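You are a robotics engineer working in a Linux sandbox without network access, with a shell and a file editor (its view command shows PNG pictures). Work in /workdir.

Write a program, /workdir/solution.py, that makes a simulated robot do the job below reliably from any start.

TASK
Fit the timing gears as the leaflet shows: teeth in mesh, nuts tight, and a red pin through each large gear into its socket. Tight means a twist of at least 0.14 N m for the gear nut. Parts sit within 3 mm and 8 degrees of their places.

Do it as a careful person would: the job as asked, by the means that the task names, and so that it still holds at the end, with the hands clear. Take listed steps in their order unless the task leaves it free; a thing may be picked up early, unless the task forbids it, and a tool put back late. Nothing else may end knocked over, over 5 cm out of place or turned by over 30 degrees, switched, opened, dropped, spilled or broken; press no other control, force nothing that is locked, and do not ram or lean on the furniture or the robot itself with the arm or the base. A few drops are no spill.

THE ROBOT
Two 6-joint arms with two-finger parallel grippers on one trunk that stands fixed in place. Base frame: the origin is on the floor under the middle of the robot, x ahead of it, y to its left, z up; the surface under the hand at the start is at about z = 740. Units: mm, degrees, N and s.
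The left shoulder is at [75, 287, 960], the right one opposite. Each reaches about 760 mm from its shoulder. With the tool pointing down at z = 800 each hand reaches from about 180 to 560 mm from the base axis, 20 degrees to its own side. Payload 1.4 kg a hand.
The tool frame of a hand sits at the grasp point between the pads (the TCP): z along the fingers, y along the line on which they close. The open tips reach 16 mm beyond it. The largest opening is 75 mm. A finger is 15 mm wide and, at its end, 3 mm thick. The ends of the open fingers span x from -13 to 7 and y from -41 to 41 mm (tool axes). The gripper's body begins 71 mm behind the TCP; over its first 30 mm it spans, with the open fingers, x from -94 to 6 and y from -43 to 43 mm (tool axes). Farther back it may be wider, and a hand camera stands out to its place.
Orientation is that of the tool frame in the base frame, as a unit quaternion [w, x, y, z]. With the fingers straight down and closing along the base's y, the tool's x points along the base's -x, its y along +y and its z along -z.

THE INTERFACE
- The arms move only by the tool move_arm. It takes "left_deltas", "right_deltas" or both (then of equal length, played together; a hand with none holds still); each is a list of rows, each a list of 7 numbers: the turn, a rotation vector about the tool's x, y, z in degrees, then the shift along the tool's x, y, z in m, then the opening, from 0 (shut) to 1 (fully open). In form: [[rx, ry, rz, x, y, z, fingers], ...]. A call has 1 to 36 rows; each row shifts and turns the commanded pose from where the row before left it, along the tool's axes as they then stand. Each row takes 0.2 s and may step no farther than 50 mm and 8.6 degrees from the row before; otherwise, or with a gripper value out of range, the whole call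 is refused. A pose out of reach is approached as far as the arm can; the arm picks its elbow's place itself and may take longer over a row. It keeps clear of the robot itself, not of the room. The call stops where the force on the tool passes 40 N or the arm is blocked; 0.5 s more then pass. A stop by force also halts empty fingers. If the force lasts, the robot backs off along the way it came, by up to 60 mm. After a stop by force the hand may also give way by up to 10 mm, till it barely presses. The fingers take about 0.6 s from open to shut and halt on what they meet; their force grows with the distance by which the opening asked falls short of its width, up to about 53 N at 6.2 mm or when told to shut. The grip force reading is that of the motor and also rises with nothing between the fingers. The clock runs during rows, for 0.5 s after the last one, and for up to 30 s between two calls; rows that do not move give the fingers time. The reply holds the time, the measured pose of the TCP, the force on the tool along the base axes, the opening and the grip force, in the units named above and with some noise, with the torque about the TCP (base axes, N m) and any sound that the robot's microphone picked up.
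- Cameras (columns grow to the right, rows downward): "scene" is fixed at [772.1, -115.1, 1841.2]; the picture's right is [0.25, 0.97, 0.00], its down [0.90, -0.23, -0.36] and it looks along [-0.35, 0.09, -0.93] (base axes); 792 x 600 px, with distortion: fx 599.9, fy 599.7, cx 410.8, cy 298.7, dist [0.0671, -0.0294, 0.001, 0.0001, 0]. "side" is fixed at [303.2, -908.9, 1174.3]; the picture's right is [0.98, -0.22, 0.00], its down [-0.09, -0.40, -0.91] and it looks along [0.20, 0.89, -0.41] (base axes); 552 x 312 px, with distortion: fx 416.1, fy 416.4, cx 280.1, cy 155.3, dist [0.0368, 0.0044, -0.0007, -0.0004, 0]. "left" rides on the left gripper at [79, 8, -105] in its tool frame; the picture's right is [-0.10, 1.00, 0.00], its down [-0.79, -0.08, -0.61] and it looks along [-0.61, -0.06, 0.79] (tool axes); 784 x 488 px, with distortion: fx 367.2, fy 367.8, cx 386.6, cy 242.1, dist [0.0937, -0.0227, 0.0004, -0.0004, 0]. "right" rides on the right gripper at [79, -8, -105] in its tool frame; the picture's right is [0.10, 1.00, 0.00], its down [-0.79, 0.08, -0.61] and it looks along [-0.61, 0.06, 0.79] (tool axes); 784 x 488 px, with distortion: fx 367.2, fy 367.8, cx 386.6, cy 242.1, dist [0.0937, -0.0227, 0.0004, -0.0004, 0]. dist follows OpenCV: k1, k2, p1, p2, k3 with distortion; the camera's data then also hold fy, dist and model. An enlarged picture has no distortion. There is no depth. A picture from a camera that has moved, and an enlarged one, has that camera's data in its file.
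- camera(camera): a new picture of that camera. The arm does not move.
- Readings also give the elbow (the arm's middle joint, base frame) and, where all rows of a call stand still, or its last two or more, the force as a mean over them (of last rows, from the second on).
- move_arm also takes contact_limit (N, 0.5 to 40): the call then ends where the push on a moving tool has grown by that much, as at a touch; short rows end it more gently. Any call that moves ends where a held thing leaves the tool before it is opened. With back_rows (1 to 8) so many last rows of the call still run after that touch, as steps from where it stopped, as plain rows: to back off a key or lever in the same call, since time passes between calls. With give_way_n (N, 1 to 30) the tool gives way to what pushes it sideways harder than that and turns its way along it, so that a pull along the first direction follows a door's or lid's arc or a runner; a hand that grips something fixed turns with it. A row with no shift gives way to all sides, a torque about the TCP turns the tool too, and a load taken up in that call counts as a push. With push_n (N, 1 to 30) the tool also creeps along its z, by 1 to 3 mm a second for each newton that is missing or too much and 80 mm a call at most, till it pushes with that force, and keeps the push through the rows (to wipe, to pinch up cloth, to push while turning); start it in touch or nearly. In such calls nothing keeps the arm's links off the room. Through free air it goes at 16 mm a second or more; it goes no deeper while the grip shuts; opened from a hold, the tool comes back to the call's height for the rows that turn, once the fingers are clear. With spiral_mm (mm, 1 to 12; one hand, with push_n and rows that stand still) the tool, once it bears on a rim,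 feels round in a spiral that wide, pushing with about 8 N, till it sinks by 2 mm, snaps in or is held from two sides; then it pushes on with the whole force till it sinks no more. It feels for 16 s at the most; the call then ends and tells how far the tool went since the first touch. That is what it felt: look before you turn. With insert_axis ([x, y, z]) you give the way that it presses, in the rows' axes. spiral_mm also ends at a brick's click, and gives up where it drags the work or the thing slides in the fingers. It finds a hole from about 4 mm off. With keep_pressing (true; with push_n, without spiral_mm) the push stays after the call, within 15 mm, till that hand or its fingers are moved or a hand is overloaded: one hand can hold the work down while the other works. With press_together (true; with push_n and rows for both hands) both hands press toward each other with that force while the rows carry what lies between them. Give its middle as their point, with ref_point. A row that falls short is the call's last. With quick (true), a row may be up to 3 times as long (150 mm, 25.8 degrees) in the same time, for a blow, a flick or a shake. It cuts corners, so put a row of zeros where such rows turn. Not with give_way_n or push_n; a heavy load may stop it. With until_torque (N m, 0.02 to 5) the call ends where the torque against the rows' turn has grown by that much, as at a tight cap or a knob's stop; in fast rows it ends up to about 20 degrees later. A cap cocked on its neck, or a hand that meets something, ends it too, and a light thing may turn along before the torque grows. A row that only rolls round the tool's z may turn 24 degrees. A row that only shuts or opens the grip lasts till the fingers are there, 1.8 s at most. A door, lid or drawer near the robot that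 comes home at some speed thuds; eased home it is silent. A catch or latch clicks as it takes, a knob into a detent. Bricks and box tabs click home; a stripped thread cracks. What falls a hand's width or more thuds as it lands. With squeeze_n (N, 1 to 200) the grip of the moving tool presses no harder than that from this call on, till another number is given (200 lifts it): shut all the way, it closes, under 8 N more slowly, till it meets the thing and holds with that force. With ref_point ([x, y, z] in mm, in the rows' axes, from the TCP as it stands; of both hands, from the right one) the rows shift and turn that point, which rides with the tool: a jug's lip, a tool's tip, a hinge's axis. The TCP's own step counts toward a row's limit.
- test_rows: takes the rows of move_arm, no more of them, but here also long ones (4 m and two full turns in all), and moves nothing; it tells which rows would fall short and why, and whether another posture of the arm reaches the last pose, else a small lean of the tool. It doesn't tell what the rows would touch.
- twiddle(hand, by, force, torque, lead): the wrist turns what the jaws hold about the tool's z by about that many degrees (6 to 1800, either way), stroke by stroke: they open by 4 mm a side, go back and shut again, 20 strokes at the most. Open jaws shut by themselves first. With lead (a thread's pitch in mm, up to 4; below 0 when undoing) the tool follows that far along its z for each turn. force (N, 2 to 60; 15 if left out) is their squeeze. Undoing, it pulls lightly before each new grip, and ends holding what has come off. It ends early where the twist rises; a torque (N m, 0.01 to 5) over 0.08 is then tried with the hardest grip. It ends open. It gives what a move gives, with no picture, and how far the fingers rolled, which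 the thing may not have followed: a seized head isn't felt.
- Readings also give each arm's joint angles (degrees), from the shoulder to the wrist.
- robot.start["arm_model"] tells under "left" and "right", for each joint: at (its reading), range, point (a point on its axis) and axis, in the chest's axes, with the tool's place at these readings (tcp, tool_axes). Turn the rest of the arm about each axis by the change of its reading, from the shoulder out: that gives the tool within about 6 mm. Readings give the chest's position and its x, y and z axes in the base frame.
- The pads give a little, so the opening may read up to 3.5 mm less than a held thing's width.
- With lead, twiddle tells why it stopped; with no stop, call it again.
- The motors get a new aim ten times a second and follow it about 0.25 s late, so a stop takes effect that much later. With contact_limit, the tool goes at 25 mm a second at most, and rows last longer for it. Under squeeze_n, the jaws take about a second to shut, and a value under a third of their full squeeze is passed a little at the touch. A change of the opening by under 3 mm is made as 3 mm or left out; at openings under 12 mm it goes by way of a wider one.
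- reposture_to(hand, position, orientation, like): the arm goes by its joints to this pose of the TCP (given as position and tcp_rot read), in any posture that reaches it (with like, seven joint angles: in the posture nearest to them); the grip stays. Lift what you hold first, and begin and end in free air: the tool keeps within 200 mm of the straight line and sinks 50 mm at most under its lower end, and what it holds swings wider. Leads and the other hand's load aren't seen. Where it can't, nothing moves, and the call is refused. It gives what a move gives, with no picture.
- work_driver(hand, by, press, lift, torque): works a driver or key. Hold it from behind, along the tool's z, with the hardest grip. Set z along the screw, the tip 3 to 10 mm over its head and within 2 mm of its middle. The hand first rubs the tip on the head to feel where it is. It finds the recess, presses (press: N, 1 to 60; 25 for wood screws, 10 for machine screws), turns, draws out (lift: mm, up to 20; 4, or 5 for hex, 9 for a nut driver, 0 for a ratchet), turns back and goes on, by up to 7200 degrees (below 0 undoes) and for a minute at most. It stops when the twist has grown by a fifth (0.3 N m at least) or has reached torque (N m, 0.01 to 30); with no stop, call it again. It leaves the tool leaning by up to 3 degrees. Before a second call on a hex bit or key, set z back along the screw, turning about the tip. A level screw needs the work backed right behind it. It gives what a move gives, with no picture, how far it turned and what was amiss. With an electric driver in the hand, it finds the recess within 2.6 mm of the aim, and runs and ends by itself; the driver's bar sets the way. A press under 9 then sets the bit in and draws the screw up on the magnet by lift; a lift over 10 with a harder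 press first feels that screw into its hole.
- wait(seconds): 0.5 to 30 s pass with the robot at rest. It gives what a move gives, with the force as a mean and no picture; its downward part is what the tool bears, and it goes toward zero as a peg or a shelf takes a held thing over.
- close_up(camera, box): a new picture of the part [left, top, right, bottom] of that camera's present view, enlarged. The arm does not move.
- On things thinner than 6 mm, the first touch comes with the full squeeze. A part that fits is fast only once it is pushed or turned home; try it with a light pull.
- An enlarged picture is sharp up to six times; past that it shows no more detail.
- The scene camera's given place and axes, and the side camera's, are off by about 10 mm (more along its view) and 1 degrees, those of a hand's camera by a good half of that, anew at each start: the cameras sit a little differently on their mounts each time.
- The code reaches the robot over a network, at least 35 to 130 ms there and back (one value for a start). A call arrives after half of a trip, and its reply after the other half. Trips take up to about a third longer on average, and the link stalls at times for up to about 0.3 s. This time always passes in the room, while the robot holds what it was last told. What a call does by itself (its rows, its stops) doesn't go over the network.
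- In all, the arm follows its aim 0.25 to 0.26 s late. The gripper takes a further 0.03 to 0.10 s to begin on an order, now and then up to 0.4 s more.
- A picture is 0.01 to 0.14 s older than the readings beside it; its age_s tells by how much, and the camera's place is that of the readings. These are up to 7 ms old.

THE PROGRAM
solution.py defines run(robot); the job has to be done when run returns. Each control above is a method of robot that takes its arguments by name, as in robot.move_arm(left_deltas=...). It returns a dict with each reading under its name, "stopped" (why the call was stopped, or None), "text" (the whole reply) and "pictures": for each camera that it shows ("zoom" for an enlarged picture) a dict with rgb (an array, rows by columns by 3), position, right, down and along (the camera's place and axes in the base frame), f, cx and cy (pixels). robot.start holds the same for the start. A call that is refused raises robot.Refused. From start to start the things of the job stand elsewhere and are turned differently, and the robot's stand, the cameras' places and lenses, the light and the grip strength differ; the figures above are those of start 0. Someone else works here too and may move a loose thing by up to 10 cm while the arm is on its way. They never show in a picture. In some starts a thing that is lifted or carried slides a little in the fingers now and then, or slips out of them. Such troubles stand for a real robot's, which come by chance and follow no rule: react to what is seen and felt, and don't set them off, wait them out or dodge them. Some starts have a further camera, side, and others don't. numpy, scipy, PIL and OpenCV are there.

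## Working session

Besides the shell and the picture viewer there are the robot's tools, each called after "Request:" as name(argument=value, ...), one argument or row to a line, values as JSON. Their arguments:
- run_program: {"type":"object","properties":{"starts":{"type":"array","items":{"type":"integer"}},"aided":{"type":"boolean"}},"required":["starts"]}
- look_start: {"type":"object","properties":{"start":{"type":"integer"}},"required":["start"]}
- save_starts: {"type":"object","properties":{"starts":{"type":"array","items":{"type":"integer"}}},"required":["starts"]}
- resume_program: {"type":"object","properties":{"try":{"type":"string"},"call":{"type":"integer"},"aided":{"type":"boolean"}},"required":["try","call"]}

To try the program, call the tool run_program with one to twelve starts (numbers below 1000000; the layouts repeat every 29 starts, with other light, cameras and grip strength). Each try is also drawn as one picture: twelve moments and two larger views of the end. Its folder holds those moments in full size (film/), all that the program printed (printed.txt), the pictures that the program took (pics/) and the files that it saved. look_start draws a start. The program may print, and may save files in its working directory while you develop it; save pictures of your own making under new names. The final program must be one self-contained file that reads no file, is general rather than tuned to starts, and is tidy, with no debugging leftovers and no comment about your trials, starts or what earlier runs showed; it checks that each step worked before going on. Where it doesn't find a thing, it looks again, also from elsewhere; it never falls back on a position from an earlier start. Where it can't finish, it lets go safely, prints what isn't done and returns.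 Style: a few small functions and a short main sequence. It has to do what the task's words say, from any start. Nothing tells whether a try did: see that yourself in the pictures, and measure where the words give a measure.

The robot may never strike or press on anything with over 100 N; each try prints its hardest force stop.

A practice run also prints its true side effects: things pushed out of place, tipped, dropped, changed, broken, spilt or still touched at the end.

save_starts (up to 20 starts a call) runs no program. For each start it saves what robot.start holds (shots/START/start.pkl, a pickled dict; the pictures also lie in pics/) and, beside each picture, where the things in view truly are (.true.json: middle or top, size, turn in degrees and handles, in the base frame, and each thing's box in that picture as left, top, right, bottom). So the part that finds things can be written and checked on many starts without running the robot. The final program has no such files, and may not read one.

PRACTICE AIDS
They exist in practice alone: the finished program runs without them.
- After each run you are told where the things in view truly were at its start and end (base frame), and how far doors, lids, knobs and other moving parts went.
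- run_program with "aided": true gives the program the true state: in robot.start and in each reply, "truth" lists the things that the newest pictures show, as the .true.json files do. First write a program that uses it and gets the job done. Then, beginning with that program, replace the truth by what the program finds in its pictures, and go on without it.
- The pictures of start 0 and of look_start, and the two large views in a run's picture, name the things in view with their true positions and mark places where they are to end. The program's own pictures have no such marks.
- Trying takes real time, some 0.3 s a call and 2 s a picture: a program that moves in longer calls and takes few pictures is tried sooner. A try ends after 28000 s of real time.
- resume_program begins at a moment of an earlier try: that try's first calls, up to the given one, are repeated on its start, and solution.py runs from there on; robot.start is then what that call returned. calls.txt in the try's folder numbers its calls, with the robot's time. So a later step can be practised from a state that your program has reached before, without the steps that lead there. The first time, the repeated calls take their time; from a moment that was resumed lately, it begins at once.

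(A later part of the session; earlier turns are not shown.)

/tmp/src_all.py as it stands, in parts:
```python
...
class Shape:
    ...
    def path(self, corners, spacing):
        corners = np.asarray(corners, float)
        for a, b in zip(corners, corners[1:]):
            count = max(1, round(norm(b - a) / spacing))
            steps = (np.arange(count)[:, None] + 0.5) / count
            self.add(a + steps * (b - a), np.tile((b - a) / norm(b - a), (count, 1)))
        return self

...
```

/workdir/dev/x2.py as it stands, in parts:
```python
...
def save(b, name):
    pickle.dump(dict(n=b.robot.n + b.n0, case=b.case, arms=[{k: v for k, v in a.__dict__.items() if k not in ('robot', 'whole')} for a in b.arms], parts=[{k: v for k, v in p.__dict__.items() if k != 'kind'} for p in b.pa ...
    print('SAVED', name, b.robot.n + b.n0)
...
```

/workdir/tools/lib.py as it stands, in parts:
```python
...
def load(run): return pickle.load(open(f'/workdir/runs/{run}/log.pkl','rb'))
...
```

Request:
save_starts(
  starts=[1040,1041,1042,1043,1044,1045,1046,1047,1048,1049,1050,1051,1052,1053,1054,1055,1056,1057,1058,1059],
)

```text
shots/1040: start.pkl, pics/000_scene.true.json, pics/000_right.true.json, pics/000_left.true.json, pics/000_side.true.json
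shots/1041: start.pkl, pics/000_scene.true.json, pics/000_right.true.json, pics/000_left.true.json, pics/000_side.true.json
shots/1042: start.pkl, pics/000_scene.true.json, pics/000_right.true.json, pics/000_left.true.json, pics/000_side.true.json
shots/1043: start.pkl, pics/000_scene.true.json, pics/000_right.true.json, pics/000_left.true.json, pics/000_side.true.json
shots/1044: start.pkl, pics/000_scene.true.json, pics/000_right.true.json, pics/000_left.true.json, pics/000_side.true.json
shots/1045: start.pkl, pics/000_scene.true.json, pics/000_right.true.json, pics/000_left.true.json, pics/000_side.true.json
shots/1046: start.pkl, pics/000_scene.true.json, pics/000_right.true.json, pics/000_left.true.json, pics/000_side.true.json
shots/1047: start.pkl, pics/000_scene.true.json, pics/000_right.true.json, pics/000_left.true.json, pics/000_side.true.json
shots/1048: start.pkl, pics/000_scene.true.json, pics/000_right.true.json, pics/000_left.true.json, pics/000_side.true.json
shots/1049: start.pkl, pics/000_scene.true.json, pics/000_right.true.json, pics/000_left.true.json, pics/000_side.true.json
shots/1050: start.pkl, pics/000_scene.true.json, pics/000_right.true.json, pics/000_left.true.json, pics/000_side.true.json
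shots/1051: start.pkl, pics/000_scene.true.json, pics/000_right.true.json, pics/000_left.true.json, pics/000_side.true.json
shots/1052: start.pkl, pics/000_scene.true.json, pics/000_right.true.json, pics/000_left.true.json, pics/000_side.true.json
shots/1053: start.pkl, pics/000_scene.true.json, pics/000_right.true.json, pics/000_left.true.json, pics/000_side.true.json
shots/1054: start.pkl, pics/000_scene.true.json, pics/000_right.true.json, pics/000_left.true.json, pics/000_side.true.json
shots/1055: start.pkl, pics/000_scene.true.json, pics/000_right.true.json, pics/000_left.true.json, pics/000_side.true.json
shots/1056: start.pkl, pics/000_scene.true.json, pics/000_right.true.json, pics/000_left.true.json, pics/000_side.true.json
shots/1057: start.pkl, pics/000_scene.true.json, pics/000_right.true.json, pics/000_left.true.json, pics/000_side.true.json
shots/1058: start.pkl, pics/000_scene.true.json, pics/000_right.true.json, pics/000_left.true.json, pics/000_side.true.json
shots/1059: start.pkl, pics/000_scene.true.json, pics/000_right.true.json, pics/000_left.true.json, pics/000_side.true.json
```

```bash
cd /workdir; python3 - <<'E'
import pickle,glob,numpy as np,os,sys
sys.path.insert(0,'tools')
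from PIL import Image
rows=[]
for n in range(1000,1060):
    s=pickle.load(open(f'shots/{n}/start.pkl','rb')); p=s['pictures']['scene']
    rows.append((round(np.degrees(np.arcsin(-p['along'][2]))),n,np.round(p['position']).astype(int).tolist(),round(p['f']),round(float(p['rgb'].mean())),[round(float(s['pictures'][k]['rgb'].mean())) for k in ('left','right')], 'side' in s['pictures']))
rows.sort(); print([r[0] for r in rows])
for r in rows[:12]: print(r, r[1]%29)
print('dark',sorted((r[4],r[1]) for r in rows)[:4],'bright',sorted((r[4],r[1]) for r in rows)[-4:])
W=Image.new('RGB',(4*360,3*273))
for k,r in enumerate(rows[:12]): W.paste(Image.open(f'shots/{r[1]}/pics/000_scene.png').resize((360,273)),(k%4*360,k//4*273))
W.save('pics/a.png')
E
```

```text
[20, 37, 50, 50, 51, 52, 55, 67, 68, 68, 68, 68, 68, 68, 69, 69, 69, 69, 69, 69, 70, 70, 70, 70, 71, 71, 71, 72, 73, 73, 74, 74, 74, 74, 74, 74, 75, 75, 75, 76, 76, 76, 77, 77, 77, 78, 78, 78, 78, 79, 79, 79, 79, 80, 80, 81, 82, 82, 83, 85]
(20, 1014, [53, 860, 1151], 727, 111, [111, 101], True) 28
(37, 1052, [331, -940, 1412], 688, 119, [118, 118], True) 8
(50, 1051, [302, -578, 1644], 618, 129, [99, 121], True) 7
(50, 1055, [810, -483, 1534], 682, 105, [109, 107], True) 11
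(51, 1043, [326, -661, 1611], 542, 106, [97, 91], True) 28
(52, 1024, [934, -873, 1852], 810, 121, [125, 105], True) 9
(55, 1054, [983, 416, 1704], 616, 107, [99, 92], True) 10
(67, 1049, [728, 23, 1811], 652, 107, [103, 96], True) 5
(68, 1000, [0, -416, 2139], 723, 110, [120, 104], True) 14
(68, 1003, [130, -24, 1859], 728, 124, [120, 105], True) 17
(68, 1019, [97, 318, 2147], 810, 108, [118, 99], True) 4
(68, 1029, [121, 16, 1840], 632, 116, [109, 100], True) 14
dark [(93, 1056), (96, 1006), (96, 1040), (97, 1016)] bright [(133, 1045), (134, 1032), (139, 1025), (162, 1036)]
```

View /workdir/pics/a.png

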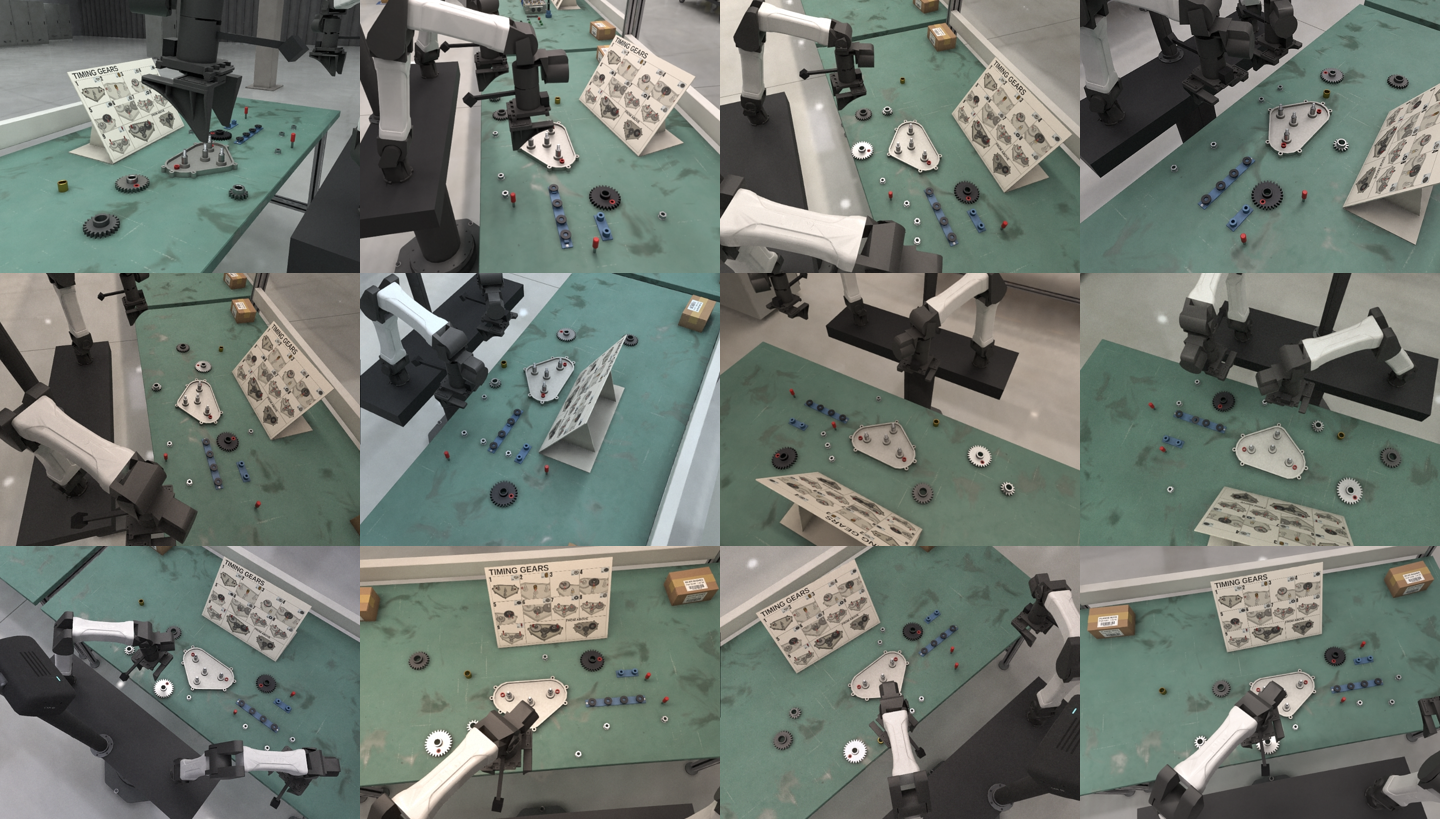

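```bash
cd /workdir; wc -l src/*; cat src/g_survey.py
```

```text
   86 src/a_geom.py
   74 src/b_shape.py
  138 src/c_parts.py
  144 src/d_vision.py
   52 src/e_camera.py
  244 src/f_arm.py
  235 src/g_survey.py
  235 src/h_plan.py
  330 src/i_skills.py
  197 src/j_steps.py
 1735 total


# ---------------------------------------------------------------- the bench and what lies on it

CELL, LEVEL = 0.8, 14.0  # the top view's mm per pixel, and the height of its plane


class TopView(View):
    """The table as seen from straight above, put together from enlarged pictures of one camera."""

    def __init__(self, camera, spots, radius):
        views = [camera.look(spot, radius) for spot in spots]
        self.camera, self.eye, self.cache = camera, camera.pose(), {}
        self.corner = np.min(spots, 0) + [-radius, -radius, LEVEL]
        cells = np.indices(((np.ptp(spots, axis=0)[:2] + 2 * radius) / CELL).astype(int)).transpose(1, 2, 0)
        points = apply(inv(self.eye), self.corner + CELL * cells @ np.eye(2, 3)).astype(np.float32)
        self.rgb, best = np.zeros(points.shape, np.uint8), np.ones(points.shape[:2])
        for view in views:
            uv = view.pixels(points).astype(np.float32)
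            outward = abs(2 * uv / view.size - 1).max(-1) + cv2.remap(view.covered, uv, None, cv2.INTER_NEAREST)
            better = outward < best
            self.rgb[better], best[better] = cv2.remap(view.rgb, uv, None, cv2.INTER_LINEAR)[better], outward[better]
        self.seen = best < 1
        self.sort_colours()

    def sort_colours(self):
        """Tells the green of the table, blue and red apart, whatever the camera's colour cast."""
        smooth = cv2.blur(self.rgb, (3, 3)) + np.float32(6)
        tint = np.log(smooth[..., 1:2] / smooth[..., ::2])
        samples = tint[self.seen][::50]
        tint -= samples[np.argsort(samples.sum(1))[len(samples) * 6 // 10:len(samples) * 8 // 10 + 1]].mean(0)
        self.table, self.blue = (self.seen & (norm(tint - at, axis=2) < r) for at, r in ((0, 0.16), ((0, -0.28), 0.12)))
        self.red = self.seen & (tint[..., 0] < -0.6) & (tint[..., 1] < 0.2)

    def point(self, cells, z):
        """The points at height z that these cells show."""
        eye = self.camera.pose()
        rays = apply(eye @ inv(self.eye), self.corner + CELL * np.asarray(cells) @ np.eye(2, 3)) - eye[:3, 3]
        return eye[:3, 3] + rays * (z - eye[2, 3]) / rays[..., 2:]

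    def around(self, image, cell, radius):
        """The image's values on a circle."""
        cells = cell + polar(radius / CELL, np.arange(0, 360, 10))[:, :2]
        return image[tuple(np.clip(cells, 0, np.array(image.shape[:2]) - 1).round().astype(int).T)]

    def matches(self, shape, level, turns, shrink=1):
        """Where the shape's edges of this level lie along the picture's, best first: (cell, turn)."""
        keep, grain, scores = abs(shape.points[:, 2] - level) < 1, self.grain(shrink), []
        half = int(norm(shape.points[keep, :2], axis=1).max() / CELL / shrink) + 2
        for turn in turns:
            points, (dx, dy, _) = shape.points[keep] @ rot(Z, -turn), (shape.tangents[keep] @ rot(Z, -turn)).T
            kernel = np.zeros((2 * half + 1, 2 * half + 1, 2), np.float32)
            cells = np.round(points[:, :2] / CELL / shrink).astype(int) + half
            np.add.at(kernel, tuple(cells.T), np.c_[dx * dx - dy * dy, -2 * dx * dy] / len(cells))
            scores.append(sum(cv2.filter2D(grain[..., k], -1, kernel[..., k]) for k in (0, 1)))
        best, turn = np.max(scores, 0), np.argmax(scores, 0)
        peaks = np.argwhere((best == cv2.dilate(best, np.ones((half, half)))) & (best > 0.45 * best.max()))
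        peaks = sorted(map(tuple, peaks), key=lambda peak: -best[peak])
        return [((np.array(peak) + 0.5) * shrink - 0.5, turns[turn[peak]]) for peak in peaks]

    def blobs(self, mask, least, most):
        """The patches of a mask whose area lies within bounds: (cell, direction of the long axis)."""
        _, labels, stats, _ = cv2.connectedComponentsWithStats(mask.astype(np.uint8))
        for label in np.flatnonzero((least < stats[:, -1] * CELL ** 2) & (stats[:, -1] * CELL ** 2 < most)):
            cells = np.argwhere(labels == label)
            yield cells.mean(0), long_axis(cells)

    def sightings(self, kind):
        """For each cell that may show such a part, the poses that it may have. A washer's x axis is along its rack."""
        if kind is PIN:
            for cell, way in self.blobs(self.red, 70, 900):
                lying = [upright(self.point(cell, 7), way + turn) @ pose(rot(Y, 90), -38 * X) for turn in (0, 180)]
                yield cell, [shift(self.point(cell, 42) - 42 * Z), *lying]
            return
        for cell, turn in self.matches(kind.shape, kind.face, np.arange(5) * kind.period / 5 if kind.period else [0]):
            base = 0
            if kind is WASHER and self.around(self.blue, cell, 20).mean() > 0.1:
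                rack = np.argwhere(self.blue)
                base, turn = RACK_TOP, long_axis(rack[norm(rack - cell, axis=1) < 60 / CELL])
            yield cell, [upright(self.point(cell, base + kind.face) - kind.face * Z, turn)]

    def mishaps(self, kind):
        """The same for parts that have fallen over: the small patches that are neither table nor blue nor red."""
        other = cv2.dilate((self.seen & ~self.table & ~self.blue & ~self.red).astype(np.uint8), np.ones((7, 7)))
        sharpness = cv2.blur(norm(self.grain(1), axis=2), (31, 31))
        for cell, _ in sorted(self.blobs(other, 180, 1600), key=lambda blob: -sharpness[tuple(blob[0].astype(int))]):
            yield cell, kind.any_way(self.point(cell, kind.radius))

    def ground(self, known):
        """What stands on the table besides the known rings, as rings, and its free places (x, y, room)."""
        step, disc = 15, cv2.getStructuringElement(cv2.MORPH_ELLIPSE, (7, 7))
        table, blue, seen = (cv2.blur(mask.astype(np.float32), (9, 9))[::step, ::step] > 0.5
                             for mask in (self.table, self.blue, self.seen))
        _, labels, stats, _ = cv2.connectedComponentsWithStats(table.astype(np.uint8))
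        table = labels == 1 + stats[1:, -1].argmax()
        points = self.point(step * np.indices(table.shape).transpose(1, 2, 0), 5)[..., :2]
        other = np.maximum.accumulate(table) & ~table & (gap(points, known) > 10)
        tall = cv2.morphologyEx((other | ~seen).astype(np.uint8), cv2.MORPH_OPEN, disc) * seen
        tops = np.where(tall, 2.7 * step * CELL * np.cumsum(tall, 0), 16 * (blue & other))
        room = cv2.distanceTransform(np.pad(table, 1).astype(np.uint8), cv2.DIST_L2, 5)[1:-1, 1:-1] * step * CELL
        clutter = [(*at, -1, 7, 0, top) for at, top in zip(points[tops > 0], tops[tops > 0])]
        return clutter, np.dstack([points, room])[::4, ::4].reshape(-1, 3)


def long_axis(cells):
    return bearing(np.linalg.eigh(np.cov(cells.T))[1][:, 1])


def gap(points, rings):
    """How far each point is from the nearest ring, seen from above."""
    rings = np.reshape(rings, (-1, 6))
    return (norm(points[..., None, :2] - rings[:, :2], axis=-1) - rings[:, 3]).min(-1)


class Bench:
    """What is known of the work: the case's pose, the loose parts, the fitted ones, and what else is in the way."""

    def __init__(self, robot):
        self.scene, self.arms = Camera(robot, 'scene'), [Arm(robot, 'left'), Arm(robot, 'right')]
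        self.case, self.loose, self.fitted, self.clutter, self.places = None, [], {}, [], np.zeros((0, 3))
        self.setbacks = 0  # how often the present step has gone wrong

    def parts(self):
        return [*self.loose, *self.fitted.values()]

    def missing(self, kind):
        return kind.count - sum(part.kind is kind for part in self.parts())

    def on_case(self, rings):
        return [(*apply(self.case, [x, y, 0])[:2], *rest) for x, y, *rest in rings]

    def rings(self, but=None):
        """The case's studs and the parts, but for one and for what is in a hand."""
        others = [part for part in self.parts() if part not in (but, *(arm.part for arm in self.arms))]
        return self.on_case(CASE.rings) + [ring for part in others for ring in part.rings()]

    def tray(self):
        """Rings that hold the case's floor and rim."""
        return self.on_case([(*at, -1, 62 if name in SOCKETS else 42, 0, 17) for name, at in STUDS.items()]
                            + [(x, y, -1, 42, 0, 17) for x, y in ((45, 0), (-20, 45), (-20, -45))])

    def seats(self, at, z, yaws=range(0, 360, 10)):
        return np.array([self.case @ upright((*at, z), yaw) for yaw in yaws])


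def turned_to_hole(view, eye, T):
    """A large gear's pose, turned by whole teeth so that its x axis runs through the red ring round its hole."""
    poses, redness = [T @ upright((0, 0, 0), turn) for turn in np.arange(0, 359, LARGE.period)], []
    ring = polar(5.9, np.arange(0, 360, 15), FACE) + PIN_CIRCLE * X
    for turned in poses:
        red, green, _ = view.colours(apply(inv(eye) @ turned, ring)).T
        redness.append(np.sum(red + 6 > 1.5 * (green + 6)))
    return poses[np.argmax(redness)] if max(redness) > 6 else T


def inspect(bench, camera, part, sigma, guesses=None):
    """Looks at a part that lies within sigma (across, up, tilt) of its pose, or of a guess, and notes its pose."""
    kind, (across, up, tilt), guesses = part.kind, sigma, part.kind.turns(guesses or [part.T])
    view = camera.look(part.middle(), max(kind.radius, kind.height / 2) + 10 + 3 * across)
    spin = 6 if any(map(lies, guesses)) else kind.period / 12 + 0.01
    score, T = camera.locate(view, kind.shape, guesses, [across, across, up, tilt, tilt, spin], bench.rings(part))
    if score < GOOD_FIT:
        raise Trouble(f'the {kind.name} is not where it should be')
    if kind.period:
        turn = yaw_of(inv(part.T) @ T)
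        T = T @ upright((0, 0, 0), wrap(turn, kind.period) - turn)
    part.T = turned_to_hole(view, camera.pose(), T) if kind is LARGE else T
    return score


def inspect_loose(bench, camera, part, across, guesses=None):
    """The same for a part that rests somewhere. A washer may have tipped off its block on the rack, or fallen."""
    if part.kind is WASHER and part.middle()[2] > 5:
        flat = upright(part.middle() - 2 * Z, yaw_of(part.T))
        tipped = [about(part.middle(), rot(polar(1, way), 30)) @ flat for way in range(0, 360, 90)]
        score = inspect(bench, camera, part, (across, across, 2 * across), [part.T, flat, *tipped] * (across > 3))
        if part.middle()[2] > 5:
            return score
        part.T, guesses = shift(part.middle() * [1, 1, 0]), None
    if gap(part.middle(), bench.tray()) < 0:
        return inspect(bench, camera, part, (across, 3, 3), guesses)
    if part.kind is NUT and across > 3 and tilt_of(part.T) > 60:  # from afar its two ends look alike
        guesses = NUT.any_way(part.middle())
    rolls = part.kind is NUT and any(map(lies, guesses or [part.T]))
    score = inspect(bench, camera, part, (across, 0.4, 4) if rolls else (across, 0.2, 0.1), guesses)
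    if rolls and not lies(part.T):
        part.T = upright(part.middle() * [1, 1, 0], yaw_of(part.T)) @ NUT.stance(180 * (part.T[2, 2] < 0), 0)
    return score


def find_case(bench, top):
    for cell, turn in top.matches(CASE, 16.6, np.arange(-180, 180, 4), 3)[:3]:
        guess = upright(top.point(cell, 16.6) - 16.6 * Z, turn)
        view = top.camera.look(guess[:3, 3], 160)
        score, T = top.camera.locate(view, CASE, [guess], [20, 20, 0.1, 0.03, 0.03, 2])
        if score >= GOOD_FIT:
            bench.case = upright(T[:3, 3] * [1, 1, 0], yaw_of(T))
            top.camera.locate(view, CASE, [bench.case], FIXED)
            return


def find_parts(bench, top):
    """Takes a closer look at whatever on the table resembles a missing part."""
    for kind, sightings in [*((kind, top.sightings) for kind in KINDS), (BUSH, top.mishaps), (NUT, top.mishaps)]:
        looks = bench.missing(kind) + 6
        for cell, guesses in sightings(kind) if bench.missing(kind) else ():
            part = Part(kind, guesses[0])
            beside, blue = top.around(top.table, cell, kind.radius + 14), top.around(top.blue, cell, 0.7 * kind.radius)
            known = bench.rings() + bench.tray()
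            if gap(top.point(cell, LEVEL), known) < 3 or beside.mean() < 0.25 or blue.mean() > 0.5:
                continue
            with suppress(Trouble):
                score = inspect_loose(bench, top.camera, part, 4, guesses)
                if (score > 0.55 or kind in GEARS.values()) and gap(part.middle(), known) > 3:
                    inner, outer = (top.around(top.rgb, cell, r) for r in (0.75 * kind.radius, kind.radius + 14))
                    part.shade = np.median(inner) / np.median(outer[beside])
                    bench.loose.append(part)
            looks -= 1
            if not looks or not bench.missing(kind):
                break


def survey(bench):
    """With the arms out of the way, finds all that the scene camera shows."""
    for part in list(bench.loose):
        try:
            inspect_loose(bench, bench.scene, part, 2)
        except Trouble:
            bench.loose.remove(part)
    top = TopView(bench.scene, [(x, y, 0) for x in (340, 640) for y in (-480, -160, 160, 480)], 200)
    if bench.case is None:
        find_case(bench, top)
    if bench.case is not None:
        find_parts(bench, top)
        bench.clutter, bench.places = top.ground(bench.rings() + bench.tray())
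```

```bash
cd /workdir; cat src/j_steps.py; cat tools/ed.py; cat tools/build.sh; cat dev/res.py
```

```text
# ---------------------------------------------------------------- the steps

def search(bench):
    """Finds the case and the parts; what the scene camera doesn't show, the hands' cameras look for."""
    survey(bench)
    if bench.case is None:
        raise Trouble('the timing case is not to be found')
    for arm, spot in itertools.product(bench.arms, itertools.product((330, 500, 670), (0, 200, 400, 600))):
        if not any(map(bench.missing, KINDS)):
            break
        point = np.array([spot[0], spot[1] * arm.side, 0])
        T = vantage(bench, arm, point, 0, 0, 200)
        if T is not None:
            travel(bench, arm, T, 75)
            find_parts(bench, TopView(arm, [point], 150))


def get_ready(bench):
    free_hands(bench)
    search(bench)
    for arm in bench.arms:
        calibrate(bench, arm)


def fit_on_stud(bench, kind, stud, yaws, name):
    """Pushes a gear or the bush down its stud, turned by one of the yaws."""
    goals = bench.seats(STUDS[stud], BOSS, yaws)
    stuck = [part for part in bench.loose if part.kind is kind is IDLER and norm((part.T - goals[0])[:3, 3]) < 20]
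    if stuck:  # lifting it off again would pull the bush along
        goal = min(goals, key=lambda T: abs(wrap(yaw_of(T) - yaw_of(stuck[0].T))))
        arm = take_hold(bench, stuck[0], goal)
    else:
        arm, goal = bring(bench, kind, goals)
        enter(bench, arm, goal, STUD_TIP, 1.5)
        enter(bench, arm, goal, SHOULDER, 1.0)
    drive_home(bench, arm, goal)
    leave(bench, arm, name, goal[:3, 3])


def fit_bush(bench):
    fit_on_stud(bench, BUSH, 'idler', range(0, 360, 10), 'bush')


def timing_error(bench, stud):
    """By how much a large gear is turned past where its hole lies over its socket."""
    return wrap(yaw_of(inv(bench.case) @ bench.fitted[stud].T) - bearing(np.subtract(SOCKETS[stud], STUDS[stud])))


def meshing_yaws(bench, stud, mate):
    """The turns of a gear at which its teeth fit between those of a fitted one."""
    way, gear = bearing(np.subtract(STUDS[stud], STUDS[mate])), bench.fitted[mate]
    phase = (way - yaw_of(inv(bench.case) @ gear.T)) / gear.kind.period
    return way + 180 + np.arange(0, 359, GEARS[stud].period) + (phase - 0.5) * GEARS[stud].period


def fit_gear(bench, stud):
    """Fits a gear in mesh; the large ones have their holes over their sockets at the same time."""
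    mate = {'cam': None, 'idler': 'cam'}.get(stud, 'idler')
    if stud not in bench.fitted:
        yaws = meshing_yaws(bench, stud, mate) if mate else None
        if stud in SOCKETS:
            aim = bearing(np.subtract(SOCKETS[stud], STUDS[stud]))
            yaws = [min(yaws, key=lambda yaw: abs(wrap(yaw - aim - timing_error(bench, 'cam')))) if mate else aim]
        fit_on_stud(bench, GEARS[stud], stud, yaws, stud)
    see_gears(bench)
    if stud == 'pump' and abs(timing_error(bench, 'pump') - timing_error(bench, 'cam')) > LARGE.period / 2:
        bench.loose.append(bench.fitted.pop('pump'))
        raise Trouble('the pump gear is out by a tooth')


def see_gears(bench):
    """Notes how the fitted gears are turned."""
    arm = max(bench.arms, key=lambda arm: abs(arm.q - PARK).max())
    T = vantage(bench, arm, bench.case[:3, 3] + 25 * Z, 20 * wrap(bench.setbacks, 3), 5, 120)
    if T is not None:
        travel(bench, arm, T, 75)
    see_case(bench, arm, radius=150)
    for stud in ('cam', 'idler', 'pump'):
        if stud in bench.fitted:
            inspect(bench, arm, bench.fitted[stud], (0.3, 0.5, 0.3))


def fit_washer(bench, stud):
    """The fingertips reach below the washer, so it is let go just over the hub."""
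    arm, goal = bring(bench, WASHER, bench.seats(STUDS[stud], SHOULDER + 5))
    enter(bench, arm, goal, STUD_TIP, 1.0)
    press(arm, [goal @ inv(arm.hold)])
    leave(bench, arm, f'{stud} washer', goal[:3, 3] - 5 * Z, 3.5)


def start_nut(bench, stud):
    arm, goal = bring(bench, NUT, bench.seats(STUDS[stud], THREAD_START))
    enter(bench, arm, goal, STUD_TIP, 0.8)
    press(arm, [goal @ upright(-Z) @ inv(arm.hold)], 3)
    leave(bench, arm, f'{stud} nut', goal[:3, 3], 2.5)


def arc(arm, nut, pitch, yaw, stride):
    """A path round the nut's axis to this yaw of the tool."""
    middle = bearing(nut.T[:3, 3] - arm.root)
    start = middle + wrap(yaw_of(arm.tool()) - middle)
    yaws = np.linspace(start, yaw, int(abs(yaw - start) / stride) + 2)[1:]
    return [arm.readings_for(shift(nut.T[:3, 3]) @ grasp_pose(NUT.pinch, yaw, pitch)) for yaw in yaws]


def stroke(arm, nut, pitch, first, last, slow):
    """Grips the nut by its flats and turns it clockwise till it resists: (how far it turned, whether it did)."""
    if slow:
        first = (first + last) / 2 + NUT.period / 2
    start = first + 5 - (first + 5 - yaw_of(nut.T)) % NUT.period
    end, stride, torque = (max(start - 30, last - 5), 2.5, 0.3) if slow else (last - 5, 7.5, 0.25)
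    arm.follow(arc(arm, nut, pitch, start, 7.5))
    arm.grip(0)
    gripped, arm.load = abs(arm.width - NUT.width + 0.5) < 2.5, -2
    resisted = gripped and not arm.follow(arc(arm, nut, pitch, end, stride), free=False, until_torque=torque)
    turned = (start - yaw_of(arm.tool()) + 30) % 360 - 30
    nut.T = shift(-turned / 360 * THREAD_PITCH * Z) @ nut.T @ upright((0, 0, 0), -turned)
    arm.load = 0
    arm.follow([arm.q], free=False)
    arm.grip(31)
    return turned, resisted


def tighten_nut(bench, stud):
    """Runs the nut down stroke by stroke; it is tight once it is seen on its seat and withstands a slow, hard pull."""
    nut, seated = bench.fitted[f'{stud} nut'], False
    arm, pitch, first, last = plan_strokes(bench, nut)
    hover(bench, arm, shift(nut.T[:3, 3]) @ grasp_pose(NUT.pinch, first, pitch), 31)
    see_fitted(bench, arm, nut)
    arm.go(shift(nut.T[:3, 3]) @ grasp_pose(NUT.pinch, first, pitch), 8)
    for count in range(4 + 3000 // round(first - last)):
        turned, resisted = stroke(arm, nut, pitch, first, last, slow=seated)
        if count % 3 == 0 or resisted or turned < 40:
            nut.T = upright(bench.seats(STUDS[stud], see_fitted(bench, arm, nut)[2, 3])[0, :3, 3], yaw_of(nut.T))
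        if seated and resisted:
            return rise(arm)
        seated = resisted and nut.T[2, 3] < NUT_SEAT + 1
    raise Trouble("the nut doesn't come tight")


def time_gears(bench, stud):
    """Turns the gears by a large one's hub till its hole lies over its socket."""
    gear = bench.fitted[stud]
    for _ in range(4):
        see_gears(bench)
        if abs(timing_error(bench, stud)) < 2:
            return
        goal = gear.T @ upright((0, 0, 0), -timing_error(bench, stud))
        arm = take_hold(bench, gear, goal)
        press(arm, [arm.held() @ inv(gear.T) @ goal @ inv(arm.hold)], LARGE.weight)
        let_go(arm)
    raise Trouble(f"the {stud} gear's hole doesn't come over its socket")


def fit_pin(bench, stud):
    """The pin is aimed at the gear's hole, and from there at the socket."""
    if 'cam pin' not in bench.fitted:
        time_gears(bench, stud)
    arm, goal = bring(bench, PIN, bench.seats(SOCKETS[stud], FLOOR))
    inspect(bench, arm, bench.fitted[stud], (0.3, 0.5, 0.3))
    hole = apply(bench.fitted[stud].T, PIN_CIRCLE * X)
    enter(bench, arm, shift((hole - goal[:3, 3]) * [1, 1, 0]) @ goal, BOSS + FACE, 0.8)
    if not any(sink(bench, arm, goal, SOCKET_TOP, radius) for radius in (2.5, 4, 6)):
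        raise Trouble("the pin doesn't go into its socket")
    drive_home(bench, arm, goal)
    leave(bench, arm, f'{stud} pin', goal[:3, 3])


def attempt(bench, step, *arguments):
    """Does a step; where it goes wrong, clears the hands, looks at the bench again and tries anew."""
    for bench.setbacks in range(5):
        with suppress(Trouble):
            return step(bench, *arguments)
        free_hands(bench)
        for arm in bench.arms:
            arm.P += np.diag(0.15 * ARM_SIGMA) ** 2
        search(bench)
    return step(bench, *arguments)


STEPS = [(get_ready,), (fit_bush,), *((fit_gear, stud) for stud in STUDS), *((fit_washer, stud) for stud in STUDS),
         *((step, stud) for stud in STUDS for step in (start_nut, tighten_nut)), *((fit_pin, stud) for stud in SOCKETS)]


def run(robot):
    bench, steps = Bench(robot), list(STEPS)
    try:
        while steps:
            attempt(bench, *steps[0])
            del steps[0]
    except (Trouble, robot.Refused) as trouble:
        undone = [' '.join([step.__name__.replace('_', ' '), *arguments]) for step, *arguments in steps]
        print(f'Stopped because {trouble}. Not done: {", ".join(undone)}.')
    with suppress(Trouble, robot.Refused):
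        free_hands(bench)
def sub(f,a,b,n=1):
    p='/workdir/'+(f if '/' in f else 'src/'+f); s=open(p).read(); assert s.count(a)==n,(f,a,s.count(a)); open(p,'w').write(s.replace(a,b))
def block(f,first,last,new):
    """replaces from the text first up to (not including) the text last"""
    p='/workdir/'+(f if '/' in f else 'src/'+f); s=open(p).read(); i=s.index(first); j=s.index(last,i+1) if last else len(s); open(p,'w').write(s[:i]+new+s[j:])
#!/bin/bash
# build.sh UPTO devfiles... : src files up to that letter + dev files
cd /workdir; u=$1; shift
(for f in src/*.py; do b=$(basename $f); [[ ! ${b:0:1} > $u ]] && cat $f; done; for f in "$@"; do cat dev/$f; done) > solution.py
python3 -c "import ast;ast.parse(open('/workdir/solution.py').read())"
LAST=4
```

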